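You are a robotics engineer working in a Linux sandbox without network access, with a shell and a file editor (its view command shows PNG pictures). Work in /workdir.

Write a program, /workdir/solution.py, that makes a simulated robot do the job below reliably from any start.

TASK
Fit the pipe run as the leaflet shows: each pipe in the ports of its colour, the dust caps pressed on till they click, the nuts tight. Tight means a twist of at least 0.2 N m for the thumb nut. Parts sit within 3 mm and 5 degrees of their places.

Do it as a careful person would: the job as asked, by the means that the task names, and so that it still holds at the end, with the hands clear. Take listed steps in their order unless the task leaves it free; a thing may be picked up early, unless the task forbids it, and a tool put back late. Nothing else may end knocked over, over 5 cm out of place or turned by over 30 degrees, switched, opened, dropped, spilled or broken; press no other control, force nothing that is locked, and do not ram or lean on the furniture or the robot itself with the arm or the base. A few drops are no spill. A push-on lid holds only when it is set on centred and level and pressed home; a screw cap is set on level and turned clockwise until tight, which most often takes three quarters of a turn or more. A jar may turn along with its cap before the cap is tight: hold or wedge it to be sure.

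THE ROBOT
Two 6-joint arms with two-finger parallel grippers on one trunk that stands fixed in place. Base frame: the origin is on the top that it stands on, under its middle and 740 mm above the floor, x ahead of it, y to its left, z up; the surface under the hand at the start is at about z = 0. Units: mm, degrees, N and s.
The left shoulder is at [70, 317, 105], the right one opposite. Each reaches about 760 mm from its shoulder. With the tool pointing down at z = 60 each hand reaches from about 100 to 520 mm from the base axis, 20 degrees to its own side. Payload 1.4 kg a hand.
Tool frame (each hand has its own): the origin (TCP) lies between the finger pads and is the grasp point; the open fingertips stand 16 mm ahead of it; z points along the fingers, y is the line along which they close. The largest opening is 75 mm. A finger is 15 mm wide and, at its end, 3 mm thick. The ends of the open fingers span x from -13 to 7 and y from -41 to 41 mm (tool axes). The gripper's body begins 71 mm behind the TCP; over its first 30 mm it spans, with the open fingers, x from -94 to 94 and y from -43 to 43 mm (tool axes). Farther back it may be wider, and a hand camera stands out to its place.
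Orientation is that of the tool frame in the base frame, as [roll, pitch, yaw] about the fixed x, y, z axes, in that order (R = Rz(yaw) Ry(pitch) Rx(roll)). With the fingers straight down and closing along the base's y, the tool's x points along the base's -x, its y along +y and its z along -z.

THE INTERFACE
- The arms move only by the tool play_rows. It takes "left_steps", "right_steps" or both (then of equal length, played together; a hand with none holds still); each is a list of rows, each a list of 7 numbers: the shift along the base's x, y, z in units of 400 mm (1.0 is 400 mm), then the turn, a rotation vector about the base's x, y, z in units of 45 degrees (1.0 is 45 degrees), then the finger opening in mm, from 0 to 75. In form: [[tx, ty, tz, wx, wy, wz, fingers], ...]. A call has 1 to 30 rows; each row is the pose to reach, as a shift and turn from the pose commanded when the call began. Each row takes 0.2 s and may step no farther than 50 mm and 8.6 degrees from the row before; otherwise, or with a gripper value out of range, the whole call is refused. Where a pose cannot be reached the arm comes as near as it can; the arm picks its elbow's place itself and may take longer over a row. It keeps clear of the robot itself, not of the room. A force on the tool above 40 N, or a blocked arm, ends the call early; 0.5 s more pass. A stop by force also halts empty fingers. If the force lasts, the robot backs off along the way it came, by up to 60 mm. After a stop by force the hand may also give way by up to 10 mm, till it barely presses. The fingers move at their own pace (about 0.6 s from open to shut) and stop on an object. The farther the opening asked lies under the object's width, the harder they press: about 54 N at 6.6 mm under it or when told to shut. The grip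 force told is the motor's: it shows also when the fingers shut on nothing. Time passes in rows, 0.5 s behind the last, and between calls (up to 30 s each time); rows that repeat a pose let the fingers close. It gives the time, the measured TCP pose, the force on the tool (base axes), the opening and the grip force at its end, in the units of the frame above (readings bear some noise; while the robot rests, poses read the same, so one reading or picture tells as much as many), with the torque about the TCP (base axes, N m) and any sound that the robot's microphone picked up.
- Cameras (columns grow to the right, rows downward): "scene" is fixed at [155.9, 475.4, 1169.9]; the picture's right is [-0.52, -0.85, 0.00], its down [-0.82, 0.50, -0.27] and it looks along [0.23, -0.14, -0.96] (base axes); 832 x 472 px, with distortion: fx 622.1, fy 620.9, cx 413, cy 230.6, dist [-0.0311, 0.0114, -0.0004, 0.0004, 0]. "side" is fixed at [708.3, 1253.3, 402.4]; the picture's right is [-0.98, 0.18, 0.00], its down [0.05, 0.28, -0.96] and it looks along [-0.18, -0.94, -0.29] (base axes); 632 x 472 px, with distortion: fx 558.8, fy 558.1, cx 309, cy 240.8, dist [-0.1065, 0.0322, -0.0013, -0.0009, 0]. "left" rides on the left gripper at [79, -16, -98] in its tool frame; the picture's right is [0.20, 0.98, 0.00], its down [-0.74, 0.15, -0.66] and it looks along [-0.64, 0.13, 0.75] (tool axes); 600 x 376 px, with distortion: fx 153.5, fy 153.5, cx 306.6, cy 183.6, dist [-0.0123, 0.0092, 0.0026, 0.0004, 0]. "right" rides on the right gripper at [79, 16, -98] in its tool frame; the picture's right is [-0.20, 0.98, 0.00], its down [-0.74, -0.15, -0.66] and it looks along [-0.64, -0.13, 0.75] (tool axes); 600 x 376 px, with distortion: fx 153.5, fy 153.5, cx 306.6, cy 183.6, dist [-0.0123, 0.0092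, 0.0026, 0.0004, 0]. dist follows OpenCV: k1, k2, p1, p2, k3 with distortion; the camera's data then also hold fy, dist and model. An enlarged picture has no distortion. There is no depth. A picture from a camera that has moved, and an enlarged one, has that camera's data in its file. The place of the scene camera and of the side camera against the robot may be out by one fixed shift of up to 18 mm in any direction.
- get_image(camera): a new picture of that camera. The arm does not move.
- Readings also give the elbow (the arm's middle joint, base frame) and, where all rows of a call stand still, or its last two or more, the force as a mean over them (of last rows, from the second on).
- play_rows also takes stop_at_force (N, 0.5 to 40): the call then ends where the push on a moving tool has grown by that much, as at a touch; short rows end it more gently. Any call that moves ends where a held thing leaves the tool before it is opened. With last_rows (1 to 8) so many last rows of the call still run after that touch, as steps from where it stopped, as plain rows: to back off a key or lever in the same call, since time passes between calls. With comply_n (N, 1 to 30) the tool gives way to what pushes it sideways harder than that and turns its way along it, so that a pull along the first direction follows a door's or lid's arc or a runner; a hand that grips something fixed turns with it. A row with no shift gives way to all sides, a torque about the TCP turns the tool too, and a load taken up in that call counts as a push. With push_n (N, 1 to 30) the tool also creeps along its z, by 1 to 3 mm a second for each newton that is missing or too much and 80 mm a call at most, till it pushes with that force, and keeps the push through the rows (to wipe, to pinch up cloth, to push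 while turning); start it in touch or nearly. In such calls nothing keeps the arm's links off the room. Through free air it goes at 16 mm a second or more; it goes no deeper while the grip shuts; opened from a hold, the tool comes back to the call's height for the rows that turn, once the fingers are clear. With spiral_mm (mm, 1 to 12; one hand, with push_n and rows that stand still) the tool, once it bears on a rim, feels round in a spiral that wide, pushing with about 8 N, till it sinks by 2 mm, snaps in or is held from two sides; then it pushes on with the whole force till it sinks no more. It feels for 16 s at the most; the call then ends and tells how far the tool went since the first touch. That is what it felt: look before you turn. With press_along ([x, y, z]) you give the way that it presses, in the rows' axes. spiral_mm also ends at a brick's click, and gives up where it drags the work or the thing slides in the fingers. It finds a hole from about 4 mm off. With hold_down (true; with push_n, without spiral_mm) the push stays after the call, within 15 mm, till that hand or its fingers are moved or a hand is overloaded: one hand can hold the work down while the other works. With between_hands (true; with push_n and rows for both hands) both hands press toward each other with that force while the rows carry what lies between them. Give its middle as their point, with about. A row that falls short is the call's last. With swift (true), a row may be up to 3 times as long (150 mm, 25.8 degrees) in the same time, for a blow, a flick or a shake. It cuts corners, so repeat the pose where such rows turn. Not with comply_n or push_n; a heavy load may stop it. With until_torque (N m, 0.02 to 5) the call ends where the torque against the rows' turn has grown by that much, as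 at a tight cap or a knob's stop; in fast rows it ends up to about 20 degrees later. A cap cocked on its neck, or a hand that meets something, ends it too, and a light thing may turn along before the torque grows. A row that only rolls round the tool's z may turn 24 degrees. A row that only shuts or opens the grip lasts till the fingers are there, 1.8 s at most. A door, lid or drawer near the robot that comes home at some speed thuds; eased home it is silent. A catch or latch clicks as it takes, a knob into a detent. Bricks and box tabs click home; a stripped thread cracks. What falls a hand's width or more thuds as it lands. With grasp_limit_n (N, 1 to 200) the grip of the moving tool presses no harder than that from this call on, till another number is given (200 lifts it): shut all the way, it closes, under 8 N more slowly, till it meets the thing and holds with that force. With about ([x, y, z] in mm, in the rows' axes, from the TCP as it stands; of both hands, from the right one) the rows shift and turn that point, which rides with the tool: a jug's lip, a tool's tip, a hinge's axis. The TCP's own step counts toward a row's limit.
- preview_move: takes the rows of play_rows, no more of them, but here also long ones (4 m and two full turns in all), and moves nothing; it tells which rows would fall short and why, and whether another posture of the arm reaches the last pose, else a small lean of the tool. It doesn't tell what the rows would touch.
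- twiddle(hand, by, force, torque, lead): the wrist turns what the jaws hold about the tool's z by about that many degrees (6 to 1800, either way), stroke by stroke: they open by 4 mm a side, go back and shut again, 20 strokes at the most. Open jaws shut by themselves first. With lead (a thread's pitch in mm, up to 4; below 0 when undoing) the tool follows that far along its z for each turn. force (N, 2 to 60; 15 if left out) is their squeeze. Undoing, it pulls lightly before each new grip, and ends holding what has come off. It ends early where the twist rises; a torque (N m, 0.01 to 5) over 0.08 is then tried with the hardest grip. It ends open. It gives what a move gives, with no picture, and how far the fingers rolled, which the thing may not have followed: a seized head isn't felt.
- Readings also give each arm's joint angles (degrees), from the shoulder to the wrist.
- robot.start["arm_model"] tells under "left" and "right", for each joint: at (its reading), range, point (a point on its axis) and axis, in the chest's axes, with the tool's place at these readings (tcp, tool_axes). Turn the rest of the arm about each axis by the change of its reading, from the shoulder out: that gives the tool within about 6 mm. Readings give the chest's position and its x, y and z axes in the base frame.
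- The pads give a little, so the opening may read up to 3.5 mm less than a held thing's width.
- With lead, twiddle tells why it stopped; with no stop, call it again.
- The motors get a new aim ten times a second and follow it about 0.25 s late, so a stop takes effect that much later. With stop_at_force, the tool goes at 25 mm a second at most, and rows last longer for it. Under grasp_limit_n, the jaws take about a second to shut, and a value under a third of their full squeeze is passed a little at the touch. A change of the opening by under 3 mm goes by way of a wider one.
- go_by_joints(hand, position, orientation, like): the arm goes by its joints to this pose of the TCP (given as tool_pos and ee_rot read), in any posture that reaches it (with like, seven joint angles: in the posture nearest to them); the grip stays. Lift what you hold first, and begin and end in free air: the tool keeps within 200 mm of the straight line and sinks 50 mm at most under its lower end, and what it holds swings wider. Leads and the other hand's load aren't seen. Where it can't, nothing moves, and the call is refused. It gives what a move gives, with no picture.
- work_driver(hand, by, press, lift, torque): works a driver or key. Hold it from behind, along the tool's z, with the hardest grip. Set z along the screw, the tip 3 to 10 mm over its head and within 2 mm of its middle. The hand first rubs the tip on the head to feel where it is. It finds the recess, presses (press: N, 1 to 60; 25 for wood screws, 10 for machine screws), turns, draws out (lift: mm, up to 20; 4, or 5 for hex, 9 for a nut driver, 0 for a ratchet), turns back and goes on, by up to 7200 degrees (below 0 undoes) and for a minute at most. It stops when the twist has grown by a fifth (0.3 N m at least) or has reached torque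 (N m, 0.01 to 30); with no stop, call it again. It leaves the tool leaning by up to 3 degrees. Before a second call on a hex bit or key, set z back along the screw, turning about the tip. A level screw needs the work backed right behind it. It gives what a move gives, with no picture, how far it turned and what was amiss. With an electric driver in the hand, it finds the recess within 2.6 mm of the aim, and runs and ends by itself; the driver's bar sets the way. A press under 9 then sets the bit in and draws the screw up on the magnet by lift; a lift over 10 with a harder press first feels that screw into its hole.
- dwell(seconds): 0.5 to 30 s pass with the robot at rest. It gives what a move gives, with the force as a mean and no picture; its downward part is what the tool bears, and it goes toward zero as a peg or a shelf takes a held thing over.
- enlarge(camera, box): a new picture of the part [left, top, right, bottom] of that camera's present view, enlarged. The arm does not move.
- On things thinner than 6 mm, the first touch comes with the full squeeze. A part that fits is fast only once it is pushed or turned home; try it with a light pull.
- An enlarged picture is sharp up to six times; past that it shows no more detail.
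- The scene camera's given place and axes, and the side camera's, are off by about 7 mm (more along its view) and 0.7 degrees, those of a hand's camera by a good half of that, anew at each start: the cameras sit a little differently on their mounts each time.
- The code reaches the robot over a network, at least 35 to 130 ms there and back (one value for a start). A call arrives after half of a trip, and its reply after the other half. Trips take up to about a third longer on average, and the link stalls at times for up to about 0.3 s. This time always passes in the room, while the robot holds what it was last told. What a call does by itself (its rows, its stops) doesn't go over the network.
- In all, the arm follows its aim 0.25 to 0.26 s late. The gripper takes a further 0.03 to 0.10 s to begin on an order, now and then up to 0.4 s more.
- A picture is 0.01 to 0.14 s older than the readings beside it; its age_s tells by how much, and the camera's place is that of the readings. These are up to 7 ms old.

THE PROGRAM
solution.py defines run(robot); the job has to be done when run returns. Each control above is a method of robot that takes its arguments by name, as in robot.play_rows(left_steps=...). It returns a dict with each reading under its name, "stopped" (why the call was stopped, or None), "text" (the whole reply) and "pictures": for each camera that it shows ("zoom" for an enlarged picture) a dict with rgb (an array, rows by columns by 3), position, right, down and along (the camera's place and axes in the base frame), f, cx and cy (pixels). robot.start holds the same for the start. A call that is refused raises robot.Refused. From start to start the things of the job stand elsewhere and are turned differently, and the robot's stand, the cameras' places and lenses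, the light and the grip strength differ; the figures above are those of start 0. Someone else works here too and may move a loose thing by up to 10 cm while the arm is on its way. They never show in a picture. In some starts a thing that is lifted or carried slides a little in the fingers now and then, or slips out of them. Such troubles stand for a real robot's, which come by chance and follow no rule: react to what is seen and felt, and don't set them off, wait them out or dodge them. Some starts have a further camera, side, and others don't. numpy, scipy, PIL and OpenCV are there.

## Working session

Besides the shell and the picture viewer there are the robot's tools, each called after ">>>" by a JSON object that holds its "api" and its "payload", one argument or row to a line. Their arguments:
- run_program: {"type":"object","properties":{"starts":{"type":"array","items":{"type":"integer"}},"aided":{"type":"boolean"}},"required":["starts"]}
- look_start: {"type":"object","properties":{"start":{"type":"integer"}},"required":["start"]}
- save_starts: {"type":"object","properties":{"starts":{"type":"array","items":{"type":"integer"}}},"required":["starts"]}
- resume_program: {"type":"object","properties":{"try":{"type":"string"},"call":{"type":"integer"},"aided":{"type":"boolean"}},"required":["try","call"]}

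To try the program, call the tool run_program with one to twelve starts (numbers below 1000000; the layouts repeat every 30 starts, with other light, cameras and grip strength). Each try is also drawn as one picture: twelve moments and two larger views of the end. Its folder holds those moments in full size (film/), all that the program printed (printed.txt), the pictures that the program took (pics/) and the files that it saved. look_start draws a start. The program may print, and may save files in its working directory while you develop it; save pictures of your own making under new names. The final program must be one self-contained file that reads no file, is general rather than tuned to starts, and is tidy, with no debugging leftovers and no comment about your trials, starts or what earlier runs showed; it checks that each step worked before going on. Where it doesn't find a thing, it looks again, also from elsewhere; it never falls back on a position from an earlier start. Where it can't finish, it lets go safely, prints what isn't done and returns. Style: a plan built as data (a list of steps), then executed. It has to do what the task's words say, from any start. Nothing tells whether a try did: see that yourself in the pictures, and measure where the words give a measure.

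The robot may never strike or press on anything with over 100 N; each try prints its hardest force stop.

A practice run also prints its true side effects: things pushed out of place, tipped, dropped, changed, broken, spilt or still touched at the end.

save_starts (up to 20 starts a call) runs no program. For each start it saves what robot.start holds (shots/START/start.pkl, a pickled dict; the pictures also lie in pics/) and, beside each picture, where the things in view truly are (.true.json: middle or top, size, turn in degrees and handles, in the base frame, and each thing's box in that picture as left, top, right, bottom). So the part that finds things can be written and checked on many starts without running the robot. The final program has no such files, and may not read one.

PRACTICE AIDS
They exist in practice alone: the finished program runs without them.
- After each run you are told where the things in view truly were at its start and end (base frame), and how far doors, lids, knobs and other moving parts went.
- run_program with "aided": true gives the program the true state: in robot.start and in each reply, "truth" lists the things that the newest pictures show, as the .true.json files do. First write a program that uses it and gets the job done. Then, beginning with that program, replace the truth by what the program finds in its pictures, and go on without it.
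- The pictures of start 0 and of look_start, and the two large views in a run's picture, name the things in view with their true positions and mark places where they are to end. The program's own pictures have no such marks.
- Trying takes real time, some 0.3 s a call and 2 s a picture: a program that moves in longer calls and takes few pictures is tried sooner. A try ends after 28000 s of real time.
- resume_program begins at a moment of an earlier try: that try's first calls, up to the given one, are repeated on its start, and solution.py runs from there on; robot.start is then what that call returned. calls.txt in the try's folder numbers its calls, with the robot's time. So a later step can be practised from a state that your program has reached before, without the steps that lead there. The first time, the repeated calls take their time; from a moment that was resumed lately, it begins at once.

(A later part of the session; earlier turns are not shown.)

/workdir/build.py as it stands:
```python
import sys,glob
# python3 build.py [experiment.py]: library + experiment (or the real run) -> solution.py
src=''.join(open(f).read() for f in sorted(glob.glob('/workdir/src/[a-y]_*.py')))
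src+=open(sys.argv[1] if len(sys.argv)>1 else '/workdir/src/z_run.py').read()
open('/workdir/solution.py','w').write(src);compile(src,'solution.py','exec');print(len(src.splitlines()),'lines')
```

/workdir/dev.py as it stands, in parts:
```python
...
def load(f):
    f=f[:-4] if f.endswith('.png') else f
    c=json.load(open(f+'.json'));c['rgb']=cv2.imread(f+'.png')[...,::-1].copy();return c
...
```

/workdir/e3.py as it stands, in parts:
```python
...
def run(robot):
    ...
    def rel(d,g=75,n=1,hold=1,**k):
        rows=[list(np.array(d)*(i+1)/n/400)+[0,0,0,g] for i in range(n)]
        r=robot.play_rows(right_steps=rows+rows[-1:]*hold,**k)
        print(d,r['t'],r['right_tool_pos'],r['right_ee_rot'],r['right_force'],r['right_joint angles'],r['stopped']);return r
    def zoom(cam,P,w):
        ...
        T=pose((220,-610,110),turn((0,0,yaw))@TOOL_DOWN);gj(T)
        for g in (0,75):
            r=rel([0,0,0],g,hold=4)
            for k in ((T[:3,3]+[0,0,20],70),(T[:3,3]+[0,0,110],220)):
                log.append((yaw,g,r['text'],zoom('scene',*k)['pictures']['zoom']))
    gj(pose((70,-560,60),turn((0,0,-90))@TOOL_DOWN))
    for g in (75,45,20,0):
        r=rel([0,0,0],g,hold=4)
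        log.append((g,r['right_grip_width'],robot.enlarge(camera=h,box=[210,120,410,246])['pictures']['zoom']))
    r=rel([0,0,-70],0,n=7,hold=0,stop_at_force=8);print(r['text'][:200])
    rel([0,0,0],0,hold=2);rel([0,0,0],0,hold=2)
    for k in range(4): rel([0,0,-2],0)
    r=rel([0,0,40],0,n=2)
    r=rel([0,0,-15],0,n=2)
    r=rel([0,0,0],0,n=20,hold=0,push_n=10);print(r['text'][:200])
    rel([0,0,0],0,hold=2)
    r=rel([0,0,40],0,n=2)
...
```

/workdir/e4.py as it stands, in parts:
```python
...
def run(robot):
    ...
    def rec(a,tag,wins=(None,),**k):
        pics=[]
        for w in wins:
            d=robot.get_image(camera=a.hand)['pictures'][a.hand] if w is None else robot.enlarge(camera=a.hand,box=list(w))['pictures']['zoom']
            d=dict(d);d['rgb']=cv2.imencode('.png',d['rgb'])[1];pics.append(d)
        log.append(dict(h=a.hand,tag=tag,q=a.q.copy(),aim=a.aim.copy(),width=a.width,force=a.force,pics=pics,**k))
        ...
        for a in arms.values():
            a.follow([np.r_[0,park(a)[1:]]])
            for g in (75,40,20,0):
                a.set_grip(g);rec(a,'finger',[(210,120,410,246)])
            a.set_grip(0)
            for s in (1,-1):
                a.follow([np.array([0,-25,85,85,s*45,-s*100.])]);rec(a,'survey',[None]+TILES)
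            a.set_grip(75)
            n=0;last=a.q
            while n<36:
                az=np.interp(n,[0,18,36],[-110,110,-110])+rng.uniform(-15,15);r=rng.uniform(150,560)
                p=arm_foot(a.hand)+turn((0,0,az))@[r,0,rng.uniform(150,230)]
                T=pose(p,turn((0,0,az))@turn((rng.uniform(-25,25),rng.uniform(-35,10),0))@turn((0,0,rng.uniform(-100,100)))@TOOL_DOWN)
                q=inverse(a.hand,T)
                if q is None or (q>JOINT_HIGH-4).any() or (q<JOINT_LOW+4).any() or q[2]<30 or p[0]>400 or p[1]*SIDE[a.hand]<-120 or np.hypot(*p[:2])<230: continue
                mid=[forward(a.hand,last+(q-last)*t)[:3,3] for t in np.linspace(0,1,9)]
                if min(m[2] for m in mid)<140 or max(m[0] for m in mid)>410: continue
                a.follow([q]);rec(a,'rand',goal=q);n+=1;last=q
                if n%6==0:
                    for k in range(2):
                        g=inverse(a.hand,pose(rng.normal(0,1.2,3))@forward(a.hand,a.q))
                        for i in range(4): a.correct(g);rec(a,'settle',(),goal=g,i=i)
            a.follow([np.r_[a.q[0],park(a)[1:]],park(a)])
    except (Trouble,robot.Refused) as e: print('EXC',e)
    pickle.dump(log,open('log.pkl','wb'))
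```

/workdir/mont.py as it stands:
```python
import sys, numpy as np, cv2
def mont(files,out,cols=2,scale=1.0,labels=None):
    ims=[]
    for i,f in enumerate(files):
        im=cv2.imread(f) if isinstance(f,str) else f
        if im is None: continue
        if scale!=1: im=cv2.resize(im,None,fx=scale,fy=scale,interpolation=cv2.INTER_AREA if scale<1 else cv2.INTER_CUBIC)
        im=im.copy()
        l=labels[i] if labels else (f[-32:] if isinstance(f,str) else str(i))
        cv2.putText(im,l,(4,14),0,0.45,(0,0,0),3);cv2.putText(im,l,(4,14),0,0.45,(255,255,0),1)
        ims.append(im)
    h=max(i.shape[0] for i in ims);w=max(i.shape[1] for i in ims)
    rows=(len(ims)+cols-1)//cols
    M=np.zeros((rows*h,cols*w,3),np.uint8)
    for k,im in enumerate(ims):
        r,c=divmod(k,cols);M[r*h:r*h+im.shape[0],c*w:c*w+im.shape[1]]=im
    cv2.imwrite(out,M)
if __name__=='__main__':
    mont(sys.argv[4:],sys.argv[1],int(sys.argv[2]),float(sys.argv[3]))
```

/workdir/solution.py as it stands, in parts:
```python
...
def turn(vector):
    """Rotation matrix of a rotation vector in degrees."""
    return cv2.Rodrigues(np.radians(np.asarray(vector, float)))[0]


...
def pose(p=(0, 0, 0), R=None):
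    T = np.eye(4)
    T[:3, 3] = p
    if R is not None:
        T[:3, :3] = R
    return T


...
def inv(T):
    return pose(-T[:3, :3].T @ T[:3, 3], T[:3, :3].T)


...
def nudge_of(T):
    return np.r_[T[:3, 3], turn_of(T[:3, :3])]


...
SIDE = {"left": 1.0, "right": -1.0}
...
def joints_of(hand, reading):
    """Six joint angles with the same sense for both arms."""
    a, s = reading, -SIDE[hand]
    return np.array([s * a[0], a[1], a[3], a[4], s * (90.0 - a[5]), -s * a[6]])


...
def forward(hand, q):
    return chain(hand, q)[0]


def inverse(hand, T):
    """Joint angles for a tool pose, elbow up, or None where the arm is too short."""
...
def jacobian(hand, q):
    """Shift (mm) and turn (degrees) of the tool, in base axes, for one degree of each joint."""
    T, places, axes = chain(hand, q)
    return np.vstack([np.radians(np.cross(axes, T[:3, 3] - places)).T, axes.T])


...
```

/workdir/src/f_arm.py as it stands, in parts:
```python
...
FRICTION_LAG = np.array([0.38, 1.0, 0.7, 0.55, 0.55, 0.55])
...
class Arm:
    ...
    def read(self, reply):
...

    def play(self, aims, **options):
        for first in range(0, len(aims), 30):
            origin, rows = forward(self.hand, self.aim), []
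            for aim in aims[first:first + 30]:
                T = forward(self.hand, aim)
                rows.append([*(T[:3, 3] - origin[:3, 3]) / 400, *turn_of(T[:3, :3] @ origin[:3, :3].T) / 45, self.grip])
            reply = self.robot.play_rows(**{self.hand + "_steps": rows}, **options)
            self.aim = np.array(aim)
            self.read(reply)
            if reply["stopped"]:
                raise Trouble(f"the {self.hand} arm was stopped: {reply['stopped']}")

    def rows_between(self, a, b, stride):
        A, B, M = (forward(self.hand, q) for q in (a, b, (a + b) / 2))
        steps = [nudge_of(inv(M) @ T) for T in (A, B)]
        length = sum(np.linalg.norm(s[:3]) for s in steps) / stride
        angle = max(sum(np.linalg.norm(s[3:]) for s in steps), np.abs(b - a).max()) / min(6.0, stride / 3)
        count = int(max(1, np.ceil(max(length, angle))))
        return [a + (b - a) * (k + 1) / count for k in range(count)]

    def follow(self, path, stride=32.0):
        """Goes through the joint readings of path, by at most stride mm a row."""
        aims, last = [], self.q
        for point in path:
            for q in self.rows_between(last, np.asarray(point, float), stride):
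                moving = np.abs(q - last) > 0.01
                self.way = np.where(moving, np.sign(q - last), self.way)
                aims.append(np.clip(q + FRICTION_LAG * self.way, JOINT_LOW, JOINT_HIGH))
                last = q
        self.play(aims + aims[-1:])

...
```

>>> {"api": "run_program", "payload": {
  "starts": [0,2,3,11,13,18]
}}

```text
start 0: the program ran to its end; ended at 27 s after 21 calls; force stops 0; side effects: none; picture: runs/007_start0/film.png
truly, at the start (base frame, mm): red banded pipe middle [626.0, 333.0, 23.0], turned -127.0 degrees; yellow banded pipe middle [681.0, 480.0, 27.0], turned -45.0 degrees; blue banded pipe middle [707.0, 506.0, 27.0], turned -45.0 degrees; green banded pipe middle [786.0, 585.0, 39.0], turned -45.0 degrees; purple banded pipe middle [759.0, 559.0, 39.0], turned -45.0 degrees; black clamp block middle [348.0, 188.0, 9.0], turned -140.0 degrees; black clamp block middle [371.0, -112.0, 9.0], turned -158.0 degrees; brown clamp block middle [196.0, 65.0, 12.0], turned 42.0 degrees; brown clamp block middle [371.0, 70.0, 12.0], turned -133.0 degrees; cream clamp block middle [190.0, 269.0, 8.0], turned 30.0 degrees; cream clamp block middle [443.0, 135.0, 8.0], turned 135.0 degrees; thumb nut middle [260.0, 416.0, 10.0], turned -60.0 degrees; thumb nut middle [307.0, -171.0, 10.0], turned -145.0 degrees; thumb nut middle [135.0, -69.0, 10.0], turned 145.0 degrees; thumb nut middle [252.0, 134.0, 10.0], turned -100.0 degrees; dust cap middle [122.0, 374.0, 9.0], turned -9.0 degrees
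truly, at the end (base frame, mm): red banded pipe middle [626.0, 333.0, 23.0], turned -127.0 degrees; yellow banded pipe middle [681.0, 480.0, 27.0], turned -45.0 degrees; blue banded pipe middle [707.0, 506.0, 27.0], turned -45.0 degrees; green banded pipe middle [786.0, 585.0, 39.0], turned -45.0 degrees; purple banded pipe middle [759.0, 559.0, 39.0], turned -45.0 degrees; black clamp block middle [348.0, 188.0, 9.0], turned -140.0 degrees; black clamp block middle [371.0, -112.0, 9.0], turned -158.0 degrees; brown clamp block middle [196.0, 65.0, 12.0], turned 42.0 degrees; brown clamp block middle [371.0, 70.0, 12.0], turned -133.0 degrees; cream clamp block middle [190.0, 269.0, 8.0], turned 30.0 degrees; cream clamp block middle [443.0, 135.0, 8.0], turned 135.0 degrees; thumb nut middle [260.0, 416.0, 10.0], turned -60.0 degrees; thumb nut middle [307.0, -171.0, 10.0], turned -145.0 degrees; thumb nut middle [135.0, -69.0, 10.0], turned 145.0 degrees; thumb nut middle [252.0, 134.0, 10.0], turned -100.0 degrees; dust cap middle [122.0, 374.0, 9.0], turned -9.0 degrees
EXC row 1 steps farther than a row can; nothing moved

start 2: the program ran to its end; ended at 28 s after 21 calls; force stops 0; side effects: none; picture: runs/007_start2/film.png
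truly, at the start (base frame, mm): red banded pipe middle [342.0, 95.0, 27.0], turned 0.0 degrees; yellow banded pipe middle [343.0, -41.0, 23.0], turned 174.0 degrees; blue banded pipe middle [342.0, 58.0, 27.0], turned 0.0 degrees; green banded pipe middle [342.0, 169.0, 39.0], turned 0.0 degrees; purple banded pipe middle [342.0, 132.0, 39.0], turned 0.0 degrees; black clamp block middle [204.0, -662.0, 9.0], turned -88.0 degrees; black clamp block middle [416.0, -499.0, 9.0], turned -28.0 degrees; brown clamp block middle [218.0, -466.0, 12.0], turned 45.0 degrees; brown clamp block middle [544.0, -615.0, 12.0], turned -39.0 degrees; cream clamp block middle [140.0, -561.0, 8.0], turned -99.0 degrees; cream clamp block middle [312.0, -510.0, 8.0], turned -8.0 degrees; thumb nut middle [454.0, -640.0, 10.0], turned 44.0 degrees; thumb nut middle [416.0, -760.0, 10.0], turned 134.0 degrees; thumb nut middle [322.0, -639.0, 10.0], turned -77.0 degrees; thumb nut middle [432.0, -325.0, 10.0], turned 32.0 degrees; dust cap middle [384.0, -704.0, 9.0], turned 5.0 degrees
truly, at the end (base frame, mm): red banded pipe middle [342.0, 95.0, 27.0], turned 0.0 degrees; yellow banded pipe middle [343.0, -41.0, 23.0], turned 174.0 degrees; blue banded pipe middle [342.0, 58.0, 27.0], turned 0.0 degrees; green banded pipe middle [342.0, 169.0, 39.0], turned 0.0 degrees; purple banded pipe middle [342.0, 132.0, 39.0], turned 0.0 degrees; black clamp block middle [204.0, -662.0, 9.0], turned -88.0 degrees; black clamp block middle [416.0, -499.0, 9.0], turned -28.0 degrees; brown clamp block middle [218.0, -466.0, 12.0], turned 45.0 degrees; brown clamp block middle [544.0, -615.0, 12.0], turned -39.0 degrees; cream clamp block middle [140.0, -561.0, 8.0], turned -99.0 degrees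; cream clamp block middle [312.0, -510.0, 8.0], turned -8.0 degrees; thumb nut middle [454.0, -640.0, 10.0], turned 44.0 degrees; thumb nut middle [416.0, -760.0, 10.0], turned 134.0 degrees; thumb nut middle [322.0, -639.0, 10.0], turned -77.0 degrees; thumb nut middle [432.0, -325.0, 10.0], turned 32.0 degrees; dust cap middle [384.0, -704.0, 9.0], turned 5.0 degrees
EXC row 1 steps farther than a row can; nothing moved

start 3: the program ran to its end; ended at 30 s after 21 calls; force stops 0; side effects: none; picture: runs/007_start3/film.png
truly, at the start (base frame, mm): red banded pipe middle [429.0, 243.0, 23.0], turned 163.0 degrees; yellow banded pipe middle [257.0, -54.0, 25.0], turned -156.0 degrees; blue banded pipe middle [342.0, 58.0, 27.0], turned 0.0 degrees; green banded pipe middle [342.0, 169.0, 39.0], turned 0.0 degrees; purple banded pipe middle [342.0, 132.0, 39.0], turned 0.0 degrees; black clamp block middle [261.0, -469.0, 9.0], turned -110.0 degrees; black clamp block middle [320.0, -590.0, 9.0], turned 180.0 degrees; brown clamp block middle [101.0, -427.0, 12.0], turned -104.0 degrees; brown clamp block middle [450.0, -532.0, 12.0], turned -94.0 degrees; cream clamp block middle [143.0, -569.0, 8.0], turned 20.0 degrees; cream clamp block middle [507.0, -653.0, 8.0], turned -149.0 degrees; thumb nut middle [414.0, -707.0, 10.0], turned 152.0 degrees; thumb nut middle [342.0, -706.0, 10.0], turned 92.0 degrees; thumb nut middle [182.0, -286.0, 10.0], turned -157.0 degrees; thumb nut middle [422.0, -400.0, 10.0], turned -28.0 degrees; dust cap middle [152.0, -674.0, 9.0], turned 24.0 degrees
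truly, at the end (base frame, mm): red banded pipe middle [429.0, 243.0, 23.0], turned 163.0 degrees; yellow banded pipe middle [257.0, -54.0, 25.0], turned -156.0 degrees; blue banded pipe middle [342.0, 58.0, 27.0], turned 0.0 degrees; green banded pipe middle [342.0, 169.0, 39.0], turned 0.0 degrees; purple banded pipe middle [342.0, 132.0, 39.0], turned 0.0 degrees; black clamp block middle [261.0, -469.0, 9.0], turned -110.0 degrees; black clamp block middle [320.0, -590.0, 9.0], turned 180.0 degrees; brown clamp block middle [101.0, -427.0, 12.0], turned -104.0 degrees; brown clamp block middle [450.0, -532.0, 12.0], turned -94.0 degrees; cream clamp block middle [143.0, -569.0, 8.0], turned 20.0 degrees; cream clamp block middle [507.0, -653.0, 8.0], turned -149.0 degrees; thumb nut middle [414.0, -707.0, 10.0], turned 152.0 degrees; thumb nut middle [342.0, -706.0, 10.0], turned 92.0 degrees; thumb nut middle [182.0, -286.0, 10.0], turned -157.0 degrees; thumb nut middle [422.0, -400.0, 10.0], turned -28.0 degrees; dust cap middle [152.0, -674.0, 9.0], turned 24.0 degrees
EXC row 1 steps farther than a row can; nothing moved

start 11: the program ran to its end; ended at 30 s after 21 calls; force stops 0; side effects: none; picture: runs/007_start11/film.png
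truly, at the start (base frame, mm): red banded pipe middle [331.0, 858.0, 23.0], turned 22.0 degrees; yellow banded pipe middle [241.0, 496.0, 25.0], turned 53.0 degrees; blue banded pipe middle [342.0, 658.0, 27.0], turned 0.0 degrees; green banded pipe middle [342.0, 769.0, 39.0], turned 0.0 degrees; purple banded pipe middle [342.0, 732.0, 39.0], turned 0.0 degrees; black clamp block middle [261.0, 143.0, 9.0], turned -89.0 degrees; black clamp block middle [446.0, 139.0, 9.0], turned -89.0 degrees; brown clamp block middle [36.0, 136.0, 12.0], turned -131.0 degrees; brown clamp block middle [447.0, 97.0, 12.0], turned -91.0 degrees; cream clamp block middle [214.0, 13.0, 8.0], turned -14.0 degrees; cream clamp block middle [409.0, -45.0, 8.0], turned 95.0 degrees; thumb nut middle [321.0, -117.0, 10.0], turned -31.0 degrees; thumb nut middle [176.0, -101.0, 10.0], turned 115.0 degrees; thumb nut middle [585.0, 14.0, 10.0], turned 141.0 degrees; thumb nut middle [185.0, 283.0, 10.0], turned -3.0 degrees; dust cap middle [180.0, 237.0, 9.0], turned 118.0 degrees
truly, at the end (base frame, mm): red banded pipe middle [331.0, 858.0, 23.0], turned 22.0 degrees; yellow banded pipe middle [241.0, 496.0, 25.0], turned 53.0 degrees; blue banded pipe middle [342.0, 658.0, 27.0], turned 0.0 degrees; green banded pipe middle [342.0, 769.0, 39.0], turned 0.0 degrees; purple banded pipe middle [342.0, 732.0, 39.0], turned 0.0 degrees; black clamp block middle [261.0, 143.0, 9.0], turned -89.0 degrees; black clamp block middle [446.0, 139.0, 9.0], turned -89.0 degrees; brown clamp block middle [36.0, 136.0, 12.0], turned -131.0 degrees; brown clamp block middle [447.0, 97.0, 12.0], turned -91.0 degrees; cream clamp block middle [214.0, 13.0, 8.0], turned -14.0 degrees; cream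 clamp block middle [409.0, -45.0, 8.0], turned 95.0 degrees; thumb nut middle [321.0, -117.0, 10.0], turned -31.0 degrees; thumb nut middle [176.0, -101.0, 10.0], turned 115.0 degrees; thumb nut middle [585.0, 14.0, 10.0], turned 141.0 degrees; thumb nut middle [185.0, 283.0, 10.0], turned -3.0 degrees; dust cap middle [180.0, 237.0, 9.0], turned 118.0 degrees
EXC row 1 steps farther than a row can; nothing moved

start 13: the program ran to its end; ended at 29 s after 21 calls; force stops 0; side effects: none; picture: runs/007_start13/film.png
truly, at the start (base frame, mm): red banded pipe middle [253.0, 309.0, 25.0], turned -134.0 degrees; yellow banded pipe middle [342.0, 421.0, 27.0], turned 0.0 degrees; blue banded pipe middle [342.0, 458.0, 27.0], turned 0.0 degrees; green banded pipe middle [342.0, 569.0, 39.0], turned 0.0 degrees; purple banded pipe middle [342.0, 532.0, 39.0], turned 0.0 degrees; black clamp block middle [101.0, 22.0, 9.0], turned -153.0 degrees; black clamp block middle [375.0, -72.0, 9.0], turned -167.0 degrees; brown clamp block middle [256.0, -107.0, 12.0], turned -85.0 degrees; brown clamp block middle [502.0, -118.0, 12.0], turned -89.0 degrees; cream clamp block middle [28.0, -134.0, 8.0], turned -81.0 degrees; cream clamp block middle [425.0, -337.0, 8.0], turned -4.0 degrees; thumb nut middle [242.0, -165.0, 10.0], turned 130.0 degrees; thumb nut middle [351.0, -309.0, 10.0], turned 172.0 degrees; thumb nut middle [284.0, -298.0, 10.0], turned 94.0 degrees; thumb nut middle [524.0, -252.0, 10.0], turned 12.0 degrees; dust cap middle [133.0, -133.0, 9.0], turned -49.0 degrees
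truly, at the end (base frame, mm): red banded pipe middle [253.0, 309.0, 25.0], turned -134.0 degrees; yellow banded pipe middle [342.0, 421.0, 27.0], turned 0.0 degrees; blue banded pipe middle [342.0, 458.0, 27.0], turned 0.0 degrees; green banded pipe middle [342.0, 569.0, 39.0], turned 0.0 degrees; purple banded pipe middle [342.0, 532.0, 39.0], turned 0.0 degrees; black clamp block middle [101.0, 22.0, 9.0], turned -153.0 degrees; black clamp block middle [375.0, -72.0, 9.0], turned -167.0 degrees; brown clamp block middle [256.0, -107.0, 12.0], turned -85.0 degrees; brown clamp block middle [502.0, -118.0, 12.0], turned -89.0 degrees; cream clamp block middle [28.0, -134.0, 8.0], turned -81.0 degrees; cream clamp block middle [425.0, -337.0, 8.0], turned -4.0 degrees; thumb nut middle [242.0, -165.0, 10.0], turned 130.0 degrees; thumb nut middle [351.0, -309.0, 10.0], turned 172.0 degrees; thumb nut middle [284.0, -298.0, 10.0], turned 94.0 degrees; thumb nut middle [524.0, -252.0, 10.0], turned 12.0 degrees; dust cap middle [133.0, -133.0, 9.0], turned -49.0 degrees
EXC row 1 steps farther than a row can; nothing moved

start 18: the program ran to its end; ended at 28 s after 21 calls; force stops 0; side effects: none; picture: runs/007_start18/film.png
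truly, at the start (base frame, mm): red banded pipe middle [444.0, 288.0, 23.0], turned 0.0 degrees; yellow banded pipe middle [342.0, 21.0, 27.0], turned 0.0 degrees; blue banded pipe middle [311.0, -7.0, 16.0], turned 180.0 degrees; green banded pipe middle [342.0, 169.0, 39.0], turned 0.0 degrees; purple banded pipe middle [342.0, 132.0, 39.0], turned 0.0 degrees; black clamp block middle [181.0, -766.0, 9.0], turned 89.0 degrees; black clamp block middle [376.0, -428.0, 9.0], turned 88.0 degrees; brown clamp block middle [193.0, -529.0, 12.0], turned -75.0 degrees; brown clamp block middle [508.0, -729.0, 12.0], turned 163.0 degrees; cream clamp block middle [156.0, -659.0, 8.0], turned 153.0 degrees; cream clamp block middle [368.0, -518.0, 8.0], turned 72.0 degrees; thumb nut middle [471.0, -569.0, 10.0], turned 146.0 degrees; thumb nut middle [228.0, -640.0, 10.0], turned -104.0 degrees; thumb nut middle [210.0, -446.0, 10.0], turned 118.0 degrees; thumb nut middle [508.0, -493.0, 10.0], turned 0.0 degrees; dust cap middle [168.0, -342.0, 9.0], turned -163.0 degrees
truly, at the end (base frame, mm): red banded pipe middle [444.0, 288.0, 23.0], turned 0.0 degrees; yellow banded pipe middle [342.0, 21.0, 27.0], turned 0.0 degrees; blue banded pipe middle [311.0, -7.0, 16.0], turned 180.0 degrees; green banded pipe middle [342.0, 169.0, 39.0], turned 0.0 degrees; purple banded pipe middle [342.0, 132.0, 39.0], turned 0.0 degrees; black clamp block middle [181.0, -766.0, 9.0], turned 89.0 degrees; black clamp block middle [376.0, -428.0, 9.0], turned 88.0 degrees; brown clamp block middle [193.0, -529.0, 12.0], turned -75.0 degrees; brown clamp block middle [508.0, -729.0, 12.0], turned 163.0 degrees; cream clamp block middle [156.0, -659.0, 8.0], turned 153.0 degrees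; cream clamp block middle [368.0, -518.0, 8.0], turned 72.0 degrees; thumb nut middle [471.0, -569.0, 10.0], turned 146.0 degrees; thumb nut middle [228.0, -640.0, 10.0], turned -104.0 degrees; thumb nut middle [210.0, -446.0, 10.0], turned 118.0 degrees; thumb nut middle [508.0, -493.0, 10.0], turned 0.0 degrees; dust cap middle [168.0, -342.0, 9.0], turned -163.0 degrees
EXC row 1 steps farther than a row can; nothing moved
```

```bash
cd /workdir && python3 - <<'E'
import re
s=open('src/f_arm.py').read()
s=s.replace('''    def play(self, aims, **options):
        for first''','''    def play(self, aims, **options):
        aims = [q for a, b in zip([self.aim] + aims, aims) for q in self.rows_between(a, b, 46.0, 8.0)]
        for first''')
s=s.replace('''    def rows_between(self, a, b, stride):
        A, B, M = (forward(self.hand, q) for q in (a, b, (a + b) / 2))
        steps = [nudge_of(inv(M) @ T) for T in (A, B)]
        length = sum(np.linalg.norm(s[:3]) for s in steps) / stride
        angle = max(sum(np.linalg.norm(s[3:]) for s in steps), np.abs(b - a).max()) / min(6.0, stride / 3)
        count = int(max(1, np.ceil(max(length, angle))))
''','''    def rows_between(self, a, b, stride, swing):
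        """Even steps from a to b, none of which shifts the tool by more than stride or turns it by more than swing."""
        rates = np.array([jacobian(self.hand, q) @ (b - a) for q in (a, (a + b) / 2, b)])
        shift, turned = (np.linalg.norm(part, axis=1).max() for part in (rates[:, :3], rates[:, 3:]))
        count = int(max(1, np.ceil(max(shift / stride, turned / swing, np.abs(b - a).max() / swing))))
''')
s=s.replace("np.asarray(point, float), stride):","np.asarray(point, float), stride, min(6.5, stride / 3)):").replace("stride=32.0","stride=36.0")
open('src/f_arm.py','w').write(s)
E
cat > mock.py <<'E'
# kinematic stand-in for the robot: checks row limits, no physics, blank pictures
from dev import *
class Mock:
    class Refused(Exception): pass
    def __init__(s,start):
        s.start=pickle.load(open(f'/workdir/shots/{start}/start.pkl','rb'));s.t=0;s.n=0
        s.q={h:joints_of(h,s.start[h+'_joint angles']) for h in SIDE};s.cmd={h:forward(h,s.q[h]) for h in SIDE};s.w={h:75 for h in SIDE}
    def reply(s):
        r=dict(t=s.t,stopped=None,text='');s.n+=1
        for h in SIDE:
            T=forward(h,s.q[h]);q=s.q[h];k=-SIDE[h]
            r.update({h+'_tool_pos':T[:3,3].round(1),h+'_ee_rot':Rotation.from_matrix(T[:3,:3]).as_euler('xyz',degrees=True).round(1),h+'_joint angles':np.round([k*q[0],q[1],0,q[2],q[3],90-k*q[4],-k*q[5]],1),h+'_grip_width':s.w[h],h+'_grasp_force':0,h+'_force':[0,0,0],h+'_moment':[0,0,0]})
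        return r
    def go(s,h,T):
        s.cmd[h]=T;c=inverse(h,T);s.q[h]=np.clip(s.q[h],c-FRICTION_LAG*.9,c+FRICTION_LAG*.9)
    def go_by_joints(s,hand,position,orientation):
        s.go(hand,pose(position,Rotation.from_euler('xyz',orientation,degrees=True).as_matrix()));return s.reply()
    def play_rows(s,left_steps=None,right_steps=None,**k):
        for h,rows in (('left',left_steps),('right',right_steps)):
            if rows is None: continue
            assert 1<=len(rows)<=30;O=s.cmd[h]
            for r in rows:
                T=pose(O[:3,3]+np.array(r[:3])*400,turn(np.array(r[3:6])*45)@O[:3,:3]);d=nudge_of(inv(s.cmd[h])@T)
                assert np.linalg.norm(d[:3])<=50 and np.linalg.norm(d[3:])<=8.6,d
                s.go(h,T);s.w[h]=r[6];s.t+=.2
        s.t+=.6;return s.reply()
    def get_image(s,camera): return dict(pictures={camera:s.start['pictures'][camera]})
    def enlarge(s,camera,box): return dict(pictures={'zoom':s.start['pictures'][camera]})
if __name__=='__main__':
    ns={};exec(open('/workdir/solution.py').read(),ns);os.makedirs('/tmp/mock',exist_ok=True);os.chdir('/tmp/mock')
    for st in sys.argv[1:]:
        m=Mock(int(st));ns['run'](m);print(st,m.t,m.n)
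E
python3 build.py e4.py && python3 mock.py 0 2
```

```text
682 lines
Still running in the background as job /tmp/bash_jobs.1000/e50c02fc90fd (pid 2053).
```

```bash
cd /workdir && kill -- -$(cat /tmp/bash_jobs.1000/e50c02fc90fd/pid); python3 - <<'E'
s=open('e4.py').read()
s=s.replace("n=0;last=a.q","n=0;last=a.q;fail=0").replace("az=np.interp(n,[0,18,36],[-110,110,-110])+rng.uniform(-15,15)","fail+=1;az=SIDE[a.hand]*np.interp(n,[0,18,36],[-60,110,-60])+rng.uniform(-1,1)*(15+fail/10)").replace("n+=1;last=q","n+=1;last=q;fail=0").replace("while n<36:","while n<36 and fail<2000:")
open('e4.py','w').write(s)
E
python3 build.py e4.py && timeout 100 python3 mock.py 0 2 && python3 - <<'E'
from dev import *
L=pickle.load(open('/tmp/mock/log.pkl','rb'));print(np.array([l['q'][0] for l in L if l['tag']=='rand']).round())
E
```

```text
682 lines
0 398.3999999999915 196
2 398.5999999999915 196
[ -36.  -44.  -64.  -31.  -32.   10.    1.    2.   -4.   36.   53.   27.   46.   47.   86.   79.   98.  118.  109.   94.   83.   98.   73.   54.   42.   37.   40.    6.   26.  -19.    5.   -1.  -34.
  -16.  -54.  -45.   48.   59.   52.   31.   20.   22.   -7.   -4.  -54.   -7.  -42.  -46.  -42.  -73.  -68.  -81.  -78.  -87. -130. -104.  -84. -109.  -70.  -59.  -63.  -60.  -21.  -27.  -16.   -7.
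   21.   32.   46.   40.   35.   55.]
```

>>> {"api": "run_program", "payload": {
  "starts": [0,2,11,13,18]
}}

```text
start 0: the program ran to its end; ended at 288 s after 205 calls; force stops 0; side effects: none; picture: runs/008_start0/film.png
truly, at the start (base frame, mm): red banded pipe middle [626.0, 333.0, 23.0], turned -127.0 degrees; yellow banded pipe middle [681.0, 480.0, 27.0], turned -45.0 degrees; blue banded pipe middle [707.0, 506.0, 27.0], turned -45.0 degrees; green banded pipe middle [786.0, 585.0, 39.0], turned -45.0 degrees; purple banded pipe middle [759.0, 559.0, 39.0], turned -45.0 degrees; black clamp block middle [348.0, 188.0, 9.0], turned -140.0 degrees; black clamp block middle [371.0, -112.0, 9.0], turned -158.0 degrees; brown clamp block middle [196.0, 65.0, 12.0], turned 42.0 degrees; brown clamp block middle [371.0, 70.0, 12.0], turned -133.0 degrees; cream clamp block middle [190.0, 269.0, 8.0], turned 30.0 degrees; cream clamp block middle [443.0, 135.0, 8.0], turned 135.0 degrees; thumb nut middle [260.0, 416.0, 10.0], turned -60.0 degrees; thumb nut middle [307.0, -171.0, 10.0], turned -145.0 degrees; thumb nut middle [135.0, -69.0, 10.0], turned 145.0 degrees; thumb nut middle [252.0, 134.0, 10.0], turned -100.0 degrees; dust cap middle [122.0, 374.0, 9.0], turned -9.0 degrees
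truly, at the end (base frame, mm): red banded pipe middle [626.0, 333.0, 23.0], turned -127.0 degrees; yellow banded pipe middle [681.0, 480.0, 27.0], turned -45.0 degrees; blue banded pipe middle [707.0, 506.0, 27.0], turned -45.0 degrees; green banded pipe middle [786.0, 585.0, 39.0], turned -45.0 degrees; purple banded pipe middle [759.0, 559.0, 39.0], turned -45.0 degrees; black clamp block middle [348.0, 188.0, 9.0], turned -140.0 degrees; black clamp block middle [371.0, -112.0, 9.0], turned -158.0 degrees; brown clamp block middle [196.0, 65.0, 12.0], turned 42.0 degrees; brown clamp block middle [371.0, 70.0, 12.0], turned -133.0 degrees; cream clamp block middle [190.0, 269.0, 8.0], turned 30.0 degrees; cream clamp block middle [443.0, 135.0, 8.0], turned 135.0 degrees; thumb nut middle [260.0, 416.0, 10.0], turned -60.0 degrees; thumb nut middle [307.0, -171.0, 10.0], turned -145.0 degrees; thumb nut middle [135.0, -69.0, 10.0], turned 145.0 degrees; thumb nut middle [252.0, 134.0, 10.0], turned -100.0 degrees; dust cap middle [122.0, 374.0, 9.0], turned -9.0 degrees
EXC the right arm was stopped: stopped in row 9 (right hand): the arm was blocked (forearm on something outside); the commanded pose is now the measured one

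start 2: the program ran to its end; ended at 425 s after 296 calls; force stops 0; side effects: none; picture: runs/008_start2/film.png
truly, at the start (base frame, mm): red banded pipe middle [342.0, 95.0, 27.0], turned 0.0 degrees; yellow banded pipe middle [343.0, -41.0, 23.0], turned 174.0 degrees; blue banded pipe middle [342.0, 58.0, 27.0], turned 0.0 degrees; green banded pipe middle [342.0, 169.0, 39.0], turned 0.0 degrees; purple banded pipe middle [342.0, 132.0, 39.0], turned 0.0 degrees; black clamp block middle [204.0, -662.0, 9.0], turned -88.0 degrees; black clamp block middle [416.0, -499.0, 9.0], turned -28.0 degrees; brown clamp block middle [218.0, -466.0, 12.0], turned 45.0 degrees; brown clamp block middle [544.0, -615.0, 12.0], turned -39.0 degrees; cream clamp block middle [140.0, -561.0, 8.0], turned -99.0 degrees; cream clamp block middle [312.0, -510.0, 8.0], turned -8.0 degrees; thumb nut middle [454.0, -640.0, 10.0], turned 44.0 degrees; thumb nut middle [416.0, -760.0, 10.0], turned 134.0 degrees; thumb nut middle [322.0, -639.0, 10.0], turned -77.0 degrees; thumb nut middle [432.0, -325.0, 10.0], turned 32.0 degrees; dust cap middle [384.0, -704.0, 9.0], turned 5.0 degrees
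truly, at the end (base frame, mm): red banded pipe middle [342.0, 95.0, 27.0], turned 0.0 degrees; yellow banded pipe middle [343.0, -41.0, 23.0], turned 174.0 degrees; blue banded pipe middle [342.0, 58.0, 27.0], turned 0.0 degrees; green banded pipe middle [342.0, 169.0, 39.0], turned 0.0 degrees; purple banded pipe middle [342.0, 132.0, 39.0], turned 0.0 degrees; black clamp block middle [204.0, -662.0, 9.0], turned -88.0 degrees; black clamp block middle [416.0, -499.0, 9.0], turned -28.0 degrees; brown clamp block middle [218.0, -466.0, 12.0], turned 45.0 degrees; brown clamp block middle [544.0, -615.0, 12.0], turned -39.0 degrees; cream clamp block middle [140.0, -561.0, 8.0], turned -99.0 degrees; cream clamp block middle [312.0, -510.0, 8.0], turned -8.0 degrees; thumb nut middle [454.0, -640.0, 10.0], turned 44.0 degrees; thumb nut middle [416.0, -760.0, 10.0], turned 134.0 degrees; thumb nut middle [322.0, -639.0, 10.0], turned -77.0 degrees; thumb nut middle [432.0, -325.0, 10.0], turned 32.0 degrees; dust cap middle [384.0, -704.0, 9.0], turned 5.0 degrees

start 11: the program ran to its end; ended at 422 s after 296 calls; force stops 0; side effects: none; picture: runs/008_start11/film.png
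truly, at the start (base frame, mm): red banded pipe middle [331.0, 858.0, 23.0], turned 22.0 degrees; yellow banded pipe middle [241.0, 496.0, 25.0], turned 53.0 degrees; blue banded pipe middle [342.0, 658.0, 27.0], turned 0.0 degrees; green banded pipe middle [342.0, 769.0, 39.0], turned 0.0 degrees; purple banded pipe middle [342.0, 732.0, 39.0], turned 0.0 degrees; black clamp block middle [261.0, 143.0, 9.0], turned -89.0 degrees; black clamp block middle [446.0, 139.0, 9.0], turned -89.0 degrees; brown clamp block middle [36.0, 136.0, 12.0], turned -131.0 degrees; brown clamp block middle [447.0, 97.0, 12.0], turned -91.0 degrees; cream clamp block middle [214.0, 13.0, 8.0], turned -14.0 degrees; cream clamp block middle [409.0, -45.0, 8.0], turned 95.0 degrees; thumb nut middle [321.0, -117.0, 10.0], turned -31.0 degrees; thumb nut middle [176.0, -101.0, 10.0], turned 115.0 degrees; thumb nut middle [585.0, 14.0, 10.0], turned 141.0 degrees; thumb nut middle [185.0, 283.0, 10.0], turned -3.0 degrees; dust cap middle [180.0, 237.0, 9.0], turned 118.0 degrees
truly, at the end (base frame, mm): red banded pipe middle [331.0, 858.0, 23.0], turned 22.0 degrees; yellow banded pipe middle [241.0, 496.0, 25.0], turned 53.0 degrees; blue banded pipe middle [342.0, 658.0, 27.0], turned 0.0 degrees; green banded pipe middle [342.0, 769.0, 39.0], turned 0.0 degrees; purple banded pipe middle [342.0, 732.0, 39.0], turned 0.0 degrees; black clamp block middle [261.0, 143.0, 9.0], turned -89.0 degrees; black clamp block middle [446.0, 139.0, 9.0], turned -89.0 degrees; brown clamp block middle [36.0, 136.0, 12.0], turned -131.0 degrees; brown clamp block middle [447.0, 97.0, 12.0], turned -91.0 degrees; cream clamp block middle [214.0, 13.0, 8.0], turned -14.0 degrees; cream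 clamp block middle [409.0, -45.0, 8.0], turned 95.0 degrees; thumb nut middle [321.0, -117.0, 10.0], turned -31.0 degrees; thumb nut middle [176.0, -101.0, 10.0], turned 115.0 degrees; thumb nut middle [585.0, 14.0, 10.0], turned 141.0 degrees; thumb nut middle [185.0, 283.0, 10.0], turned -3.0 degrees; dust cap middle [180.0, 237.0, 9.0], turned 118.0 degrees

start 13: the program ran to its end; ended at 405 s after 296 calls; force stops 0; side effects: none; picture: runs/008_start13/film.png
truly, at the start (base frame, mm): red banded pipe middle [253.0, 309.0, 25.0], turned -134.0 degrees; yellow banded pipe middle [342.0, 421.0, 27.0], turned 0.0 degrees; blue banded pipe middle [342.0, 458.0, 27.0], turned 0.0 degrees; green banded pipe middle [342.0, 569.0, 39.0], turned 0.0 degrees; purple banded pipe middle [342.0, 532.0, 39.0], turned 0.0 degrees; black clamp block middle [101.0, 22.0, 9.0], turned -153.0 degrees; black clamp block middle [375.0, -72.0, 9.0], turned -167.0 degrees; brown clamp block middle [256.0, -107.0, 12.0], turned -85.0 degrees; brown clamp block middle [502.0, -118.0, 12.0], turned -89.0 degrees; cream clamp block middle [28.0, -134.0, 8.0], turned -81.0 degrees; cream clamp block middle [425.0, -337.0, 8.0], turned -4.0 degrees; thumb nut middle [242.0, -165.0, 10.0], turned 130.0 degrees; thumb nut middle [351.0, -309.0, 10.0], turned 172.0 degrees; thumb nut middle [284.0, -298.0, 10.0], turned 94.0 degrees; thumb nut middle [524.0, -252.0, 10.0], turned 12.0 degrees; dust cap middle [133.0, -133.0, 9.0], turned -49.0 degrees
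truly, at the end (base frame, mm): red banded pipe middle [253.0, 309.0, 25.0], turned -134.0 degrees; yellow banded pipe middle [342.0, 421.0, 27.0], turned 0.0 degrees; blue banded pipe middle [342.0, 458.0, 27.0], turned 0.0 degrees; green banded pipe middle [342.0, 569.0, 39.0], turned 0.0 degrees; purple banded pipe middle [342.0, 532.0, 39.0], turned 0.0 degrees; black clamp block middle [101.0, 22.0, 9.0], turned -153.0 degrees; black clamp block middle [375.0, -72.0, 9.0], turned -167.0 degrees; brown clamp block middle [256.0, -107.0, 12.0], turned -85.0 degrees; brown clamp block middle [502.0, -118.0, 12.0], turned -89.0 degrees; cream clamp block middle [28.0, -134.0, 8.0], turned -81.0 degrees; cream clamp block middle [425.0, -337.0, 8.0], turned -4.0 degrees; thumb nut middle [242.0, -165.0, 10.0], turned 130.0 degrees; thumb nut middle [351.0, -309.0, 10.0], turned 172.0 degrees; thumb nut middle [284.0, -298.0, 10.0], turned 94.0 degrees; thumb nut middle [524.0, -252.0, 10.0], turned 12.0 degrees; dust cap middle [133.0, -133.0, 9.0], turned -49.0 degrees

start 18: the program ran to its end; ended at 421 s after 296 calls; force stops 0; side effects: none; picture: runs/008_start18/film.png
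truly, at the start (base frame, mm): red banded pipe middle [444.0, 288.0, 23.0], turned 0.0 degrees; yellow banded pipe middle [342.0, 21.0, 27.0], turned 0.0 degrees; blue banded pipe middle [311.0, -7.0, 16.0], turned 180.0 degrees; green banded pipe middle [342.0, 169.0, 39.0], turned 0.0 degrees; purple banded pipe middle [342.0, 132.0, 39.0], turned 0.0 degrees; black clamp block middle [181.0, -766.0, 9.0], turned 89.0 degrees; black clamp block middle [376.0, -428.0, 9.0], turned 88.0 degrees; brown clamp block middle [193.0, -529.0, 12.0], turned -75.0 degrees; brown clamp block middle [508.0, -729.0, 12.0], turned 163.0 degrees; cream clamp block middle [156.0, -659.0, 8.0], turned 153.0 degrees; cream clamp block middle [368.0, -518.0, 8.0], turned 72.0 degrees; thumb nut middle [471.0, -569.0, 10.0], turned 146.0 degrees; thumb nut middle [228.0, -640.0, 10.0], turned -104.0 degrees; thumb nut middle [210.0, -446.0, 10.0], turned 118.0 degrees; thumb nut middle [508.0, -493.0, 10.0], turned 0.0 degrees; dust cap middle [168.0, -342.0, 9.0], turned -163.0 degrees
truly, at the end (base frame, mm): red banded pipe middle [444.0, 288.0, 23.0], turned 0.0 degrees; yellow banded pipe middle [342.0, 21.0, 27.0], turned 0.0 degrees; blue banded pipe middle [311.0, -7.0, 16.0], turned 180.0 degrees; green banded pipe middle [342.0, 169.0, 39.0], turned 0.0 degrees; purple banded pipe middle [342.0, 132.0, 39.0], turned 0.0 degrees; black clamp block middle [181.0, -766.0, 9.0], turned 89.0 degrees; black clamp block middle [376.0, -428.0, 9.0], turned 88.0 degrees; brown clamp block middle [193.0, -529.0, 12.0], turned -75.0 degrees; brown clamp block middle [508.0, -729.0, 12.0], turned 163.0 degrees; cream clamp block middle [156.0, -659.0, 8.0], turned 153.0 degrees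; cream clamp block middle [368.0, -518.0, 8.0], turned 72.0 degrees; thumb nut middle [471.0, -569.0, 10.0], turned 146.0 degrees; thumb nut middle [228.0, -640.0, 10.0], turned -104.0 degrees; thumb nut middle [210.0, -446.0, 10.0], turned 118.0 degrees; thumb nut middle [508.0, -493.0, 10.0], turned 0.0 degrees; dust cap middle [168.0, -342.0, 9.0], turned -163.0 degrees
```

```bash
cd /workdir && tail -3 runs/008_start0/calls.txt | cut -c1-400; python3 - <<'E'
from dev import *
def LOG(s,run='008'):
    L=pickle.load(open(f'runs/{run}_start{s}/log.pkl','rb'))
    for l in L:
        for d in l['pics']: d['rgb']=cv2.imdecode(d['rgb'],1)
    return L
L=LOG(0);print([(l['h'],l['tag'],l['q']) for l in L[-3:]])
ims=[]
for s in (0,11,18):
    L=LOG(s);ims+=[l['pics'][0]['rgb'][...,::-1] for l in L if l['tag']=='survey']
mont(ims,'v/s1.png',4,0.8)
E
```

```text
203 285.4 s play_rows
204 285.4 s get_image
205 287.8 s play_rows
[('right', 'rand', array([-53.77, -41.31, 124.4 ,  76.87,   8.83, -51.17])), ('right', 'rand', array([ -6.61, -19.59, 101.58,  80.52,  -9.28, -12.9 ])), ('right', 'rand', array([-42.2 , -33.21, 106.97,  79.04,  10.61,   5.68]))]
```

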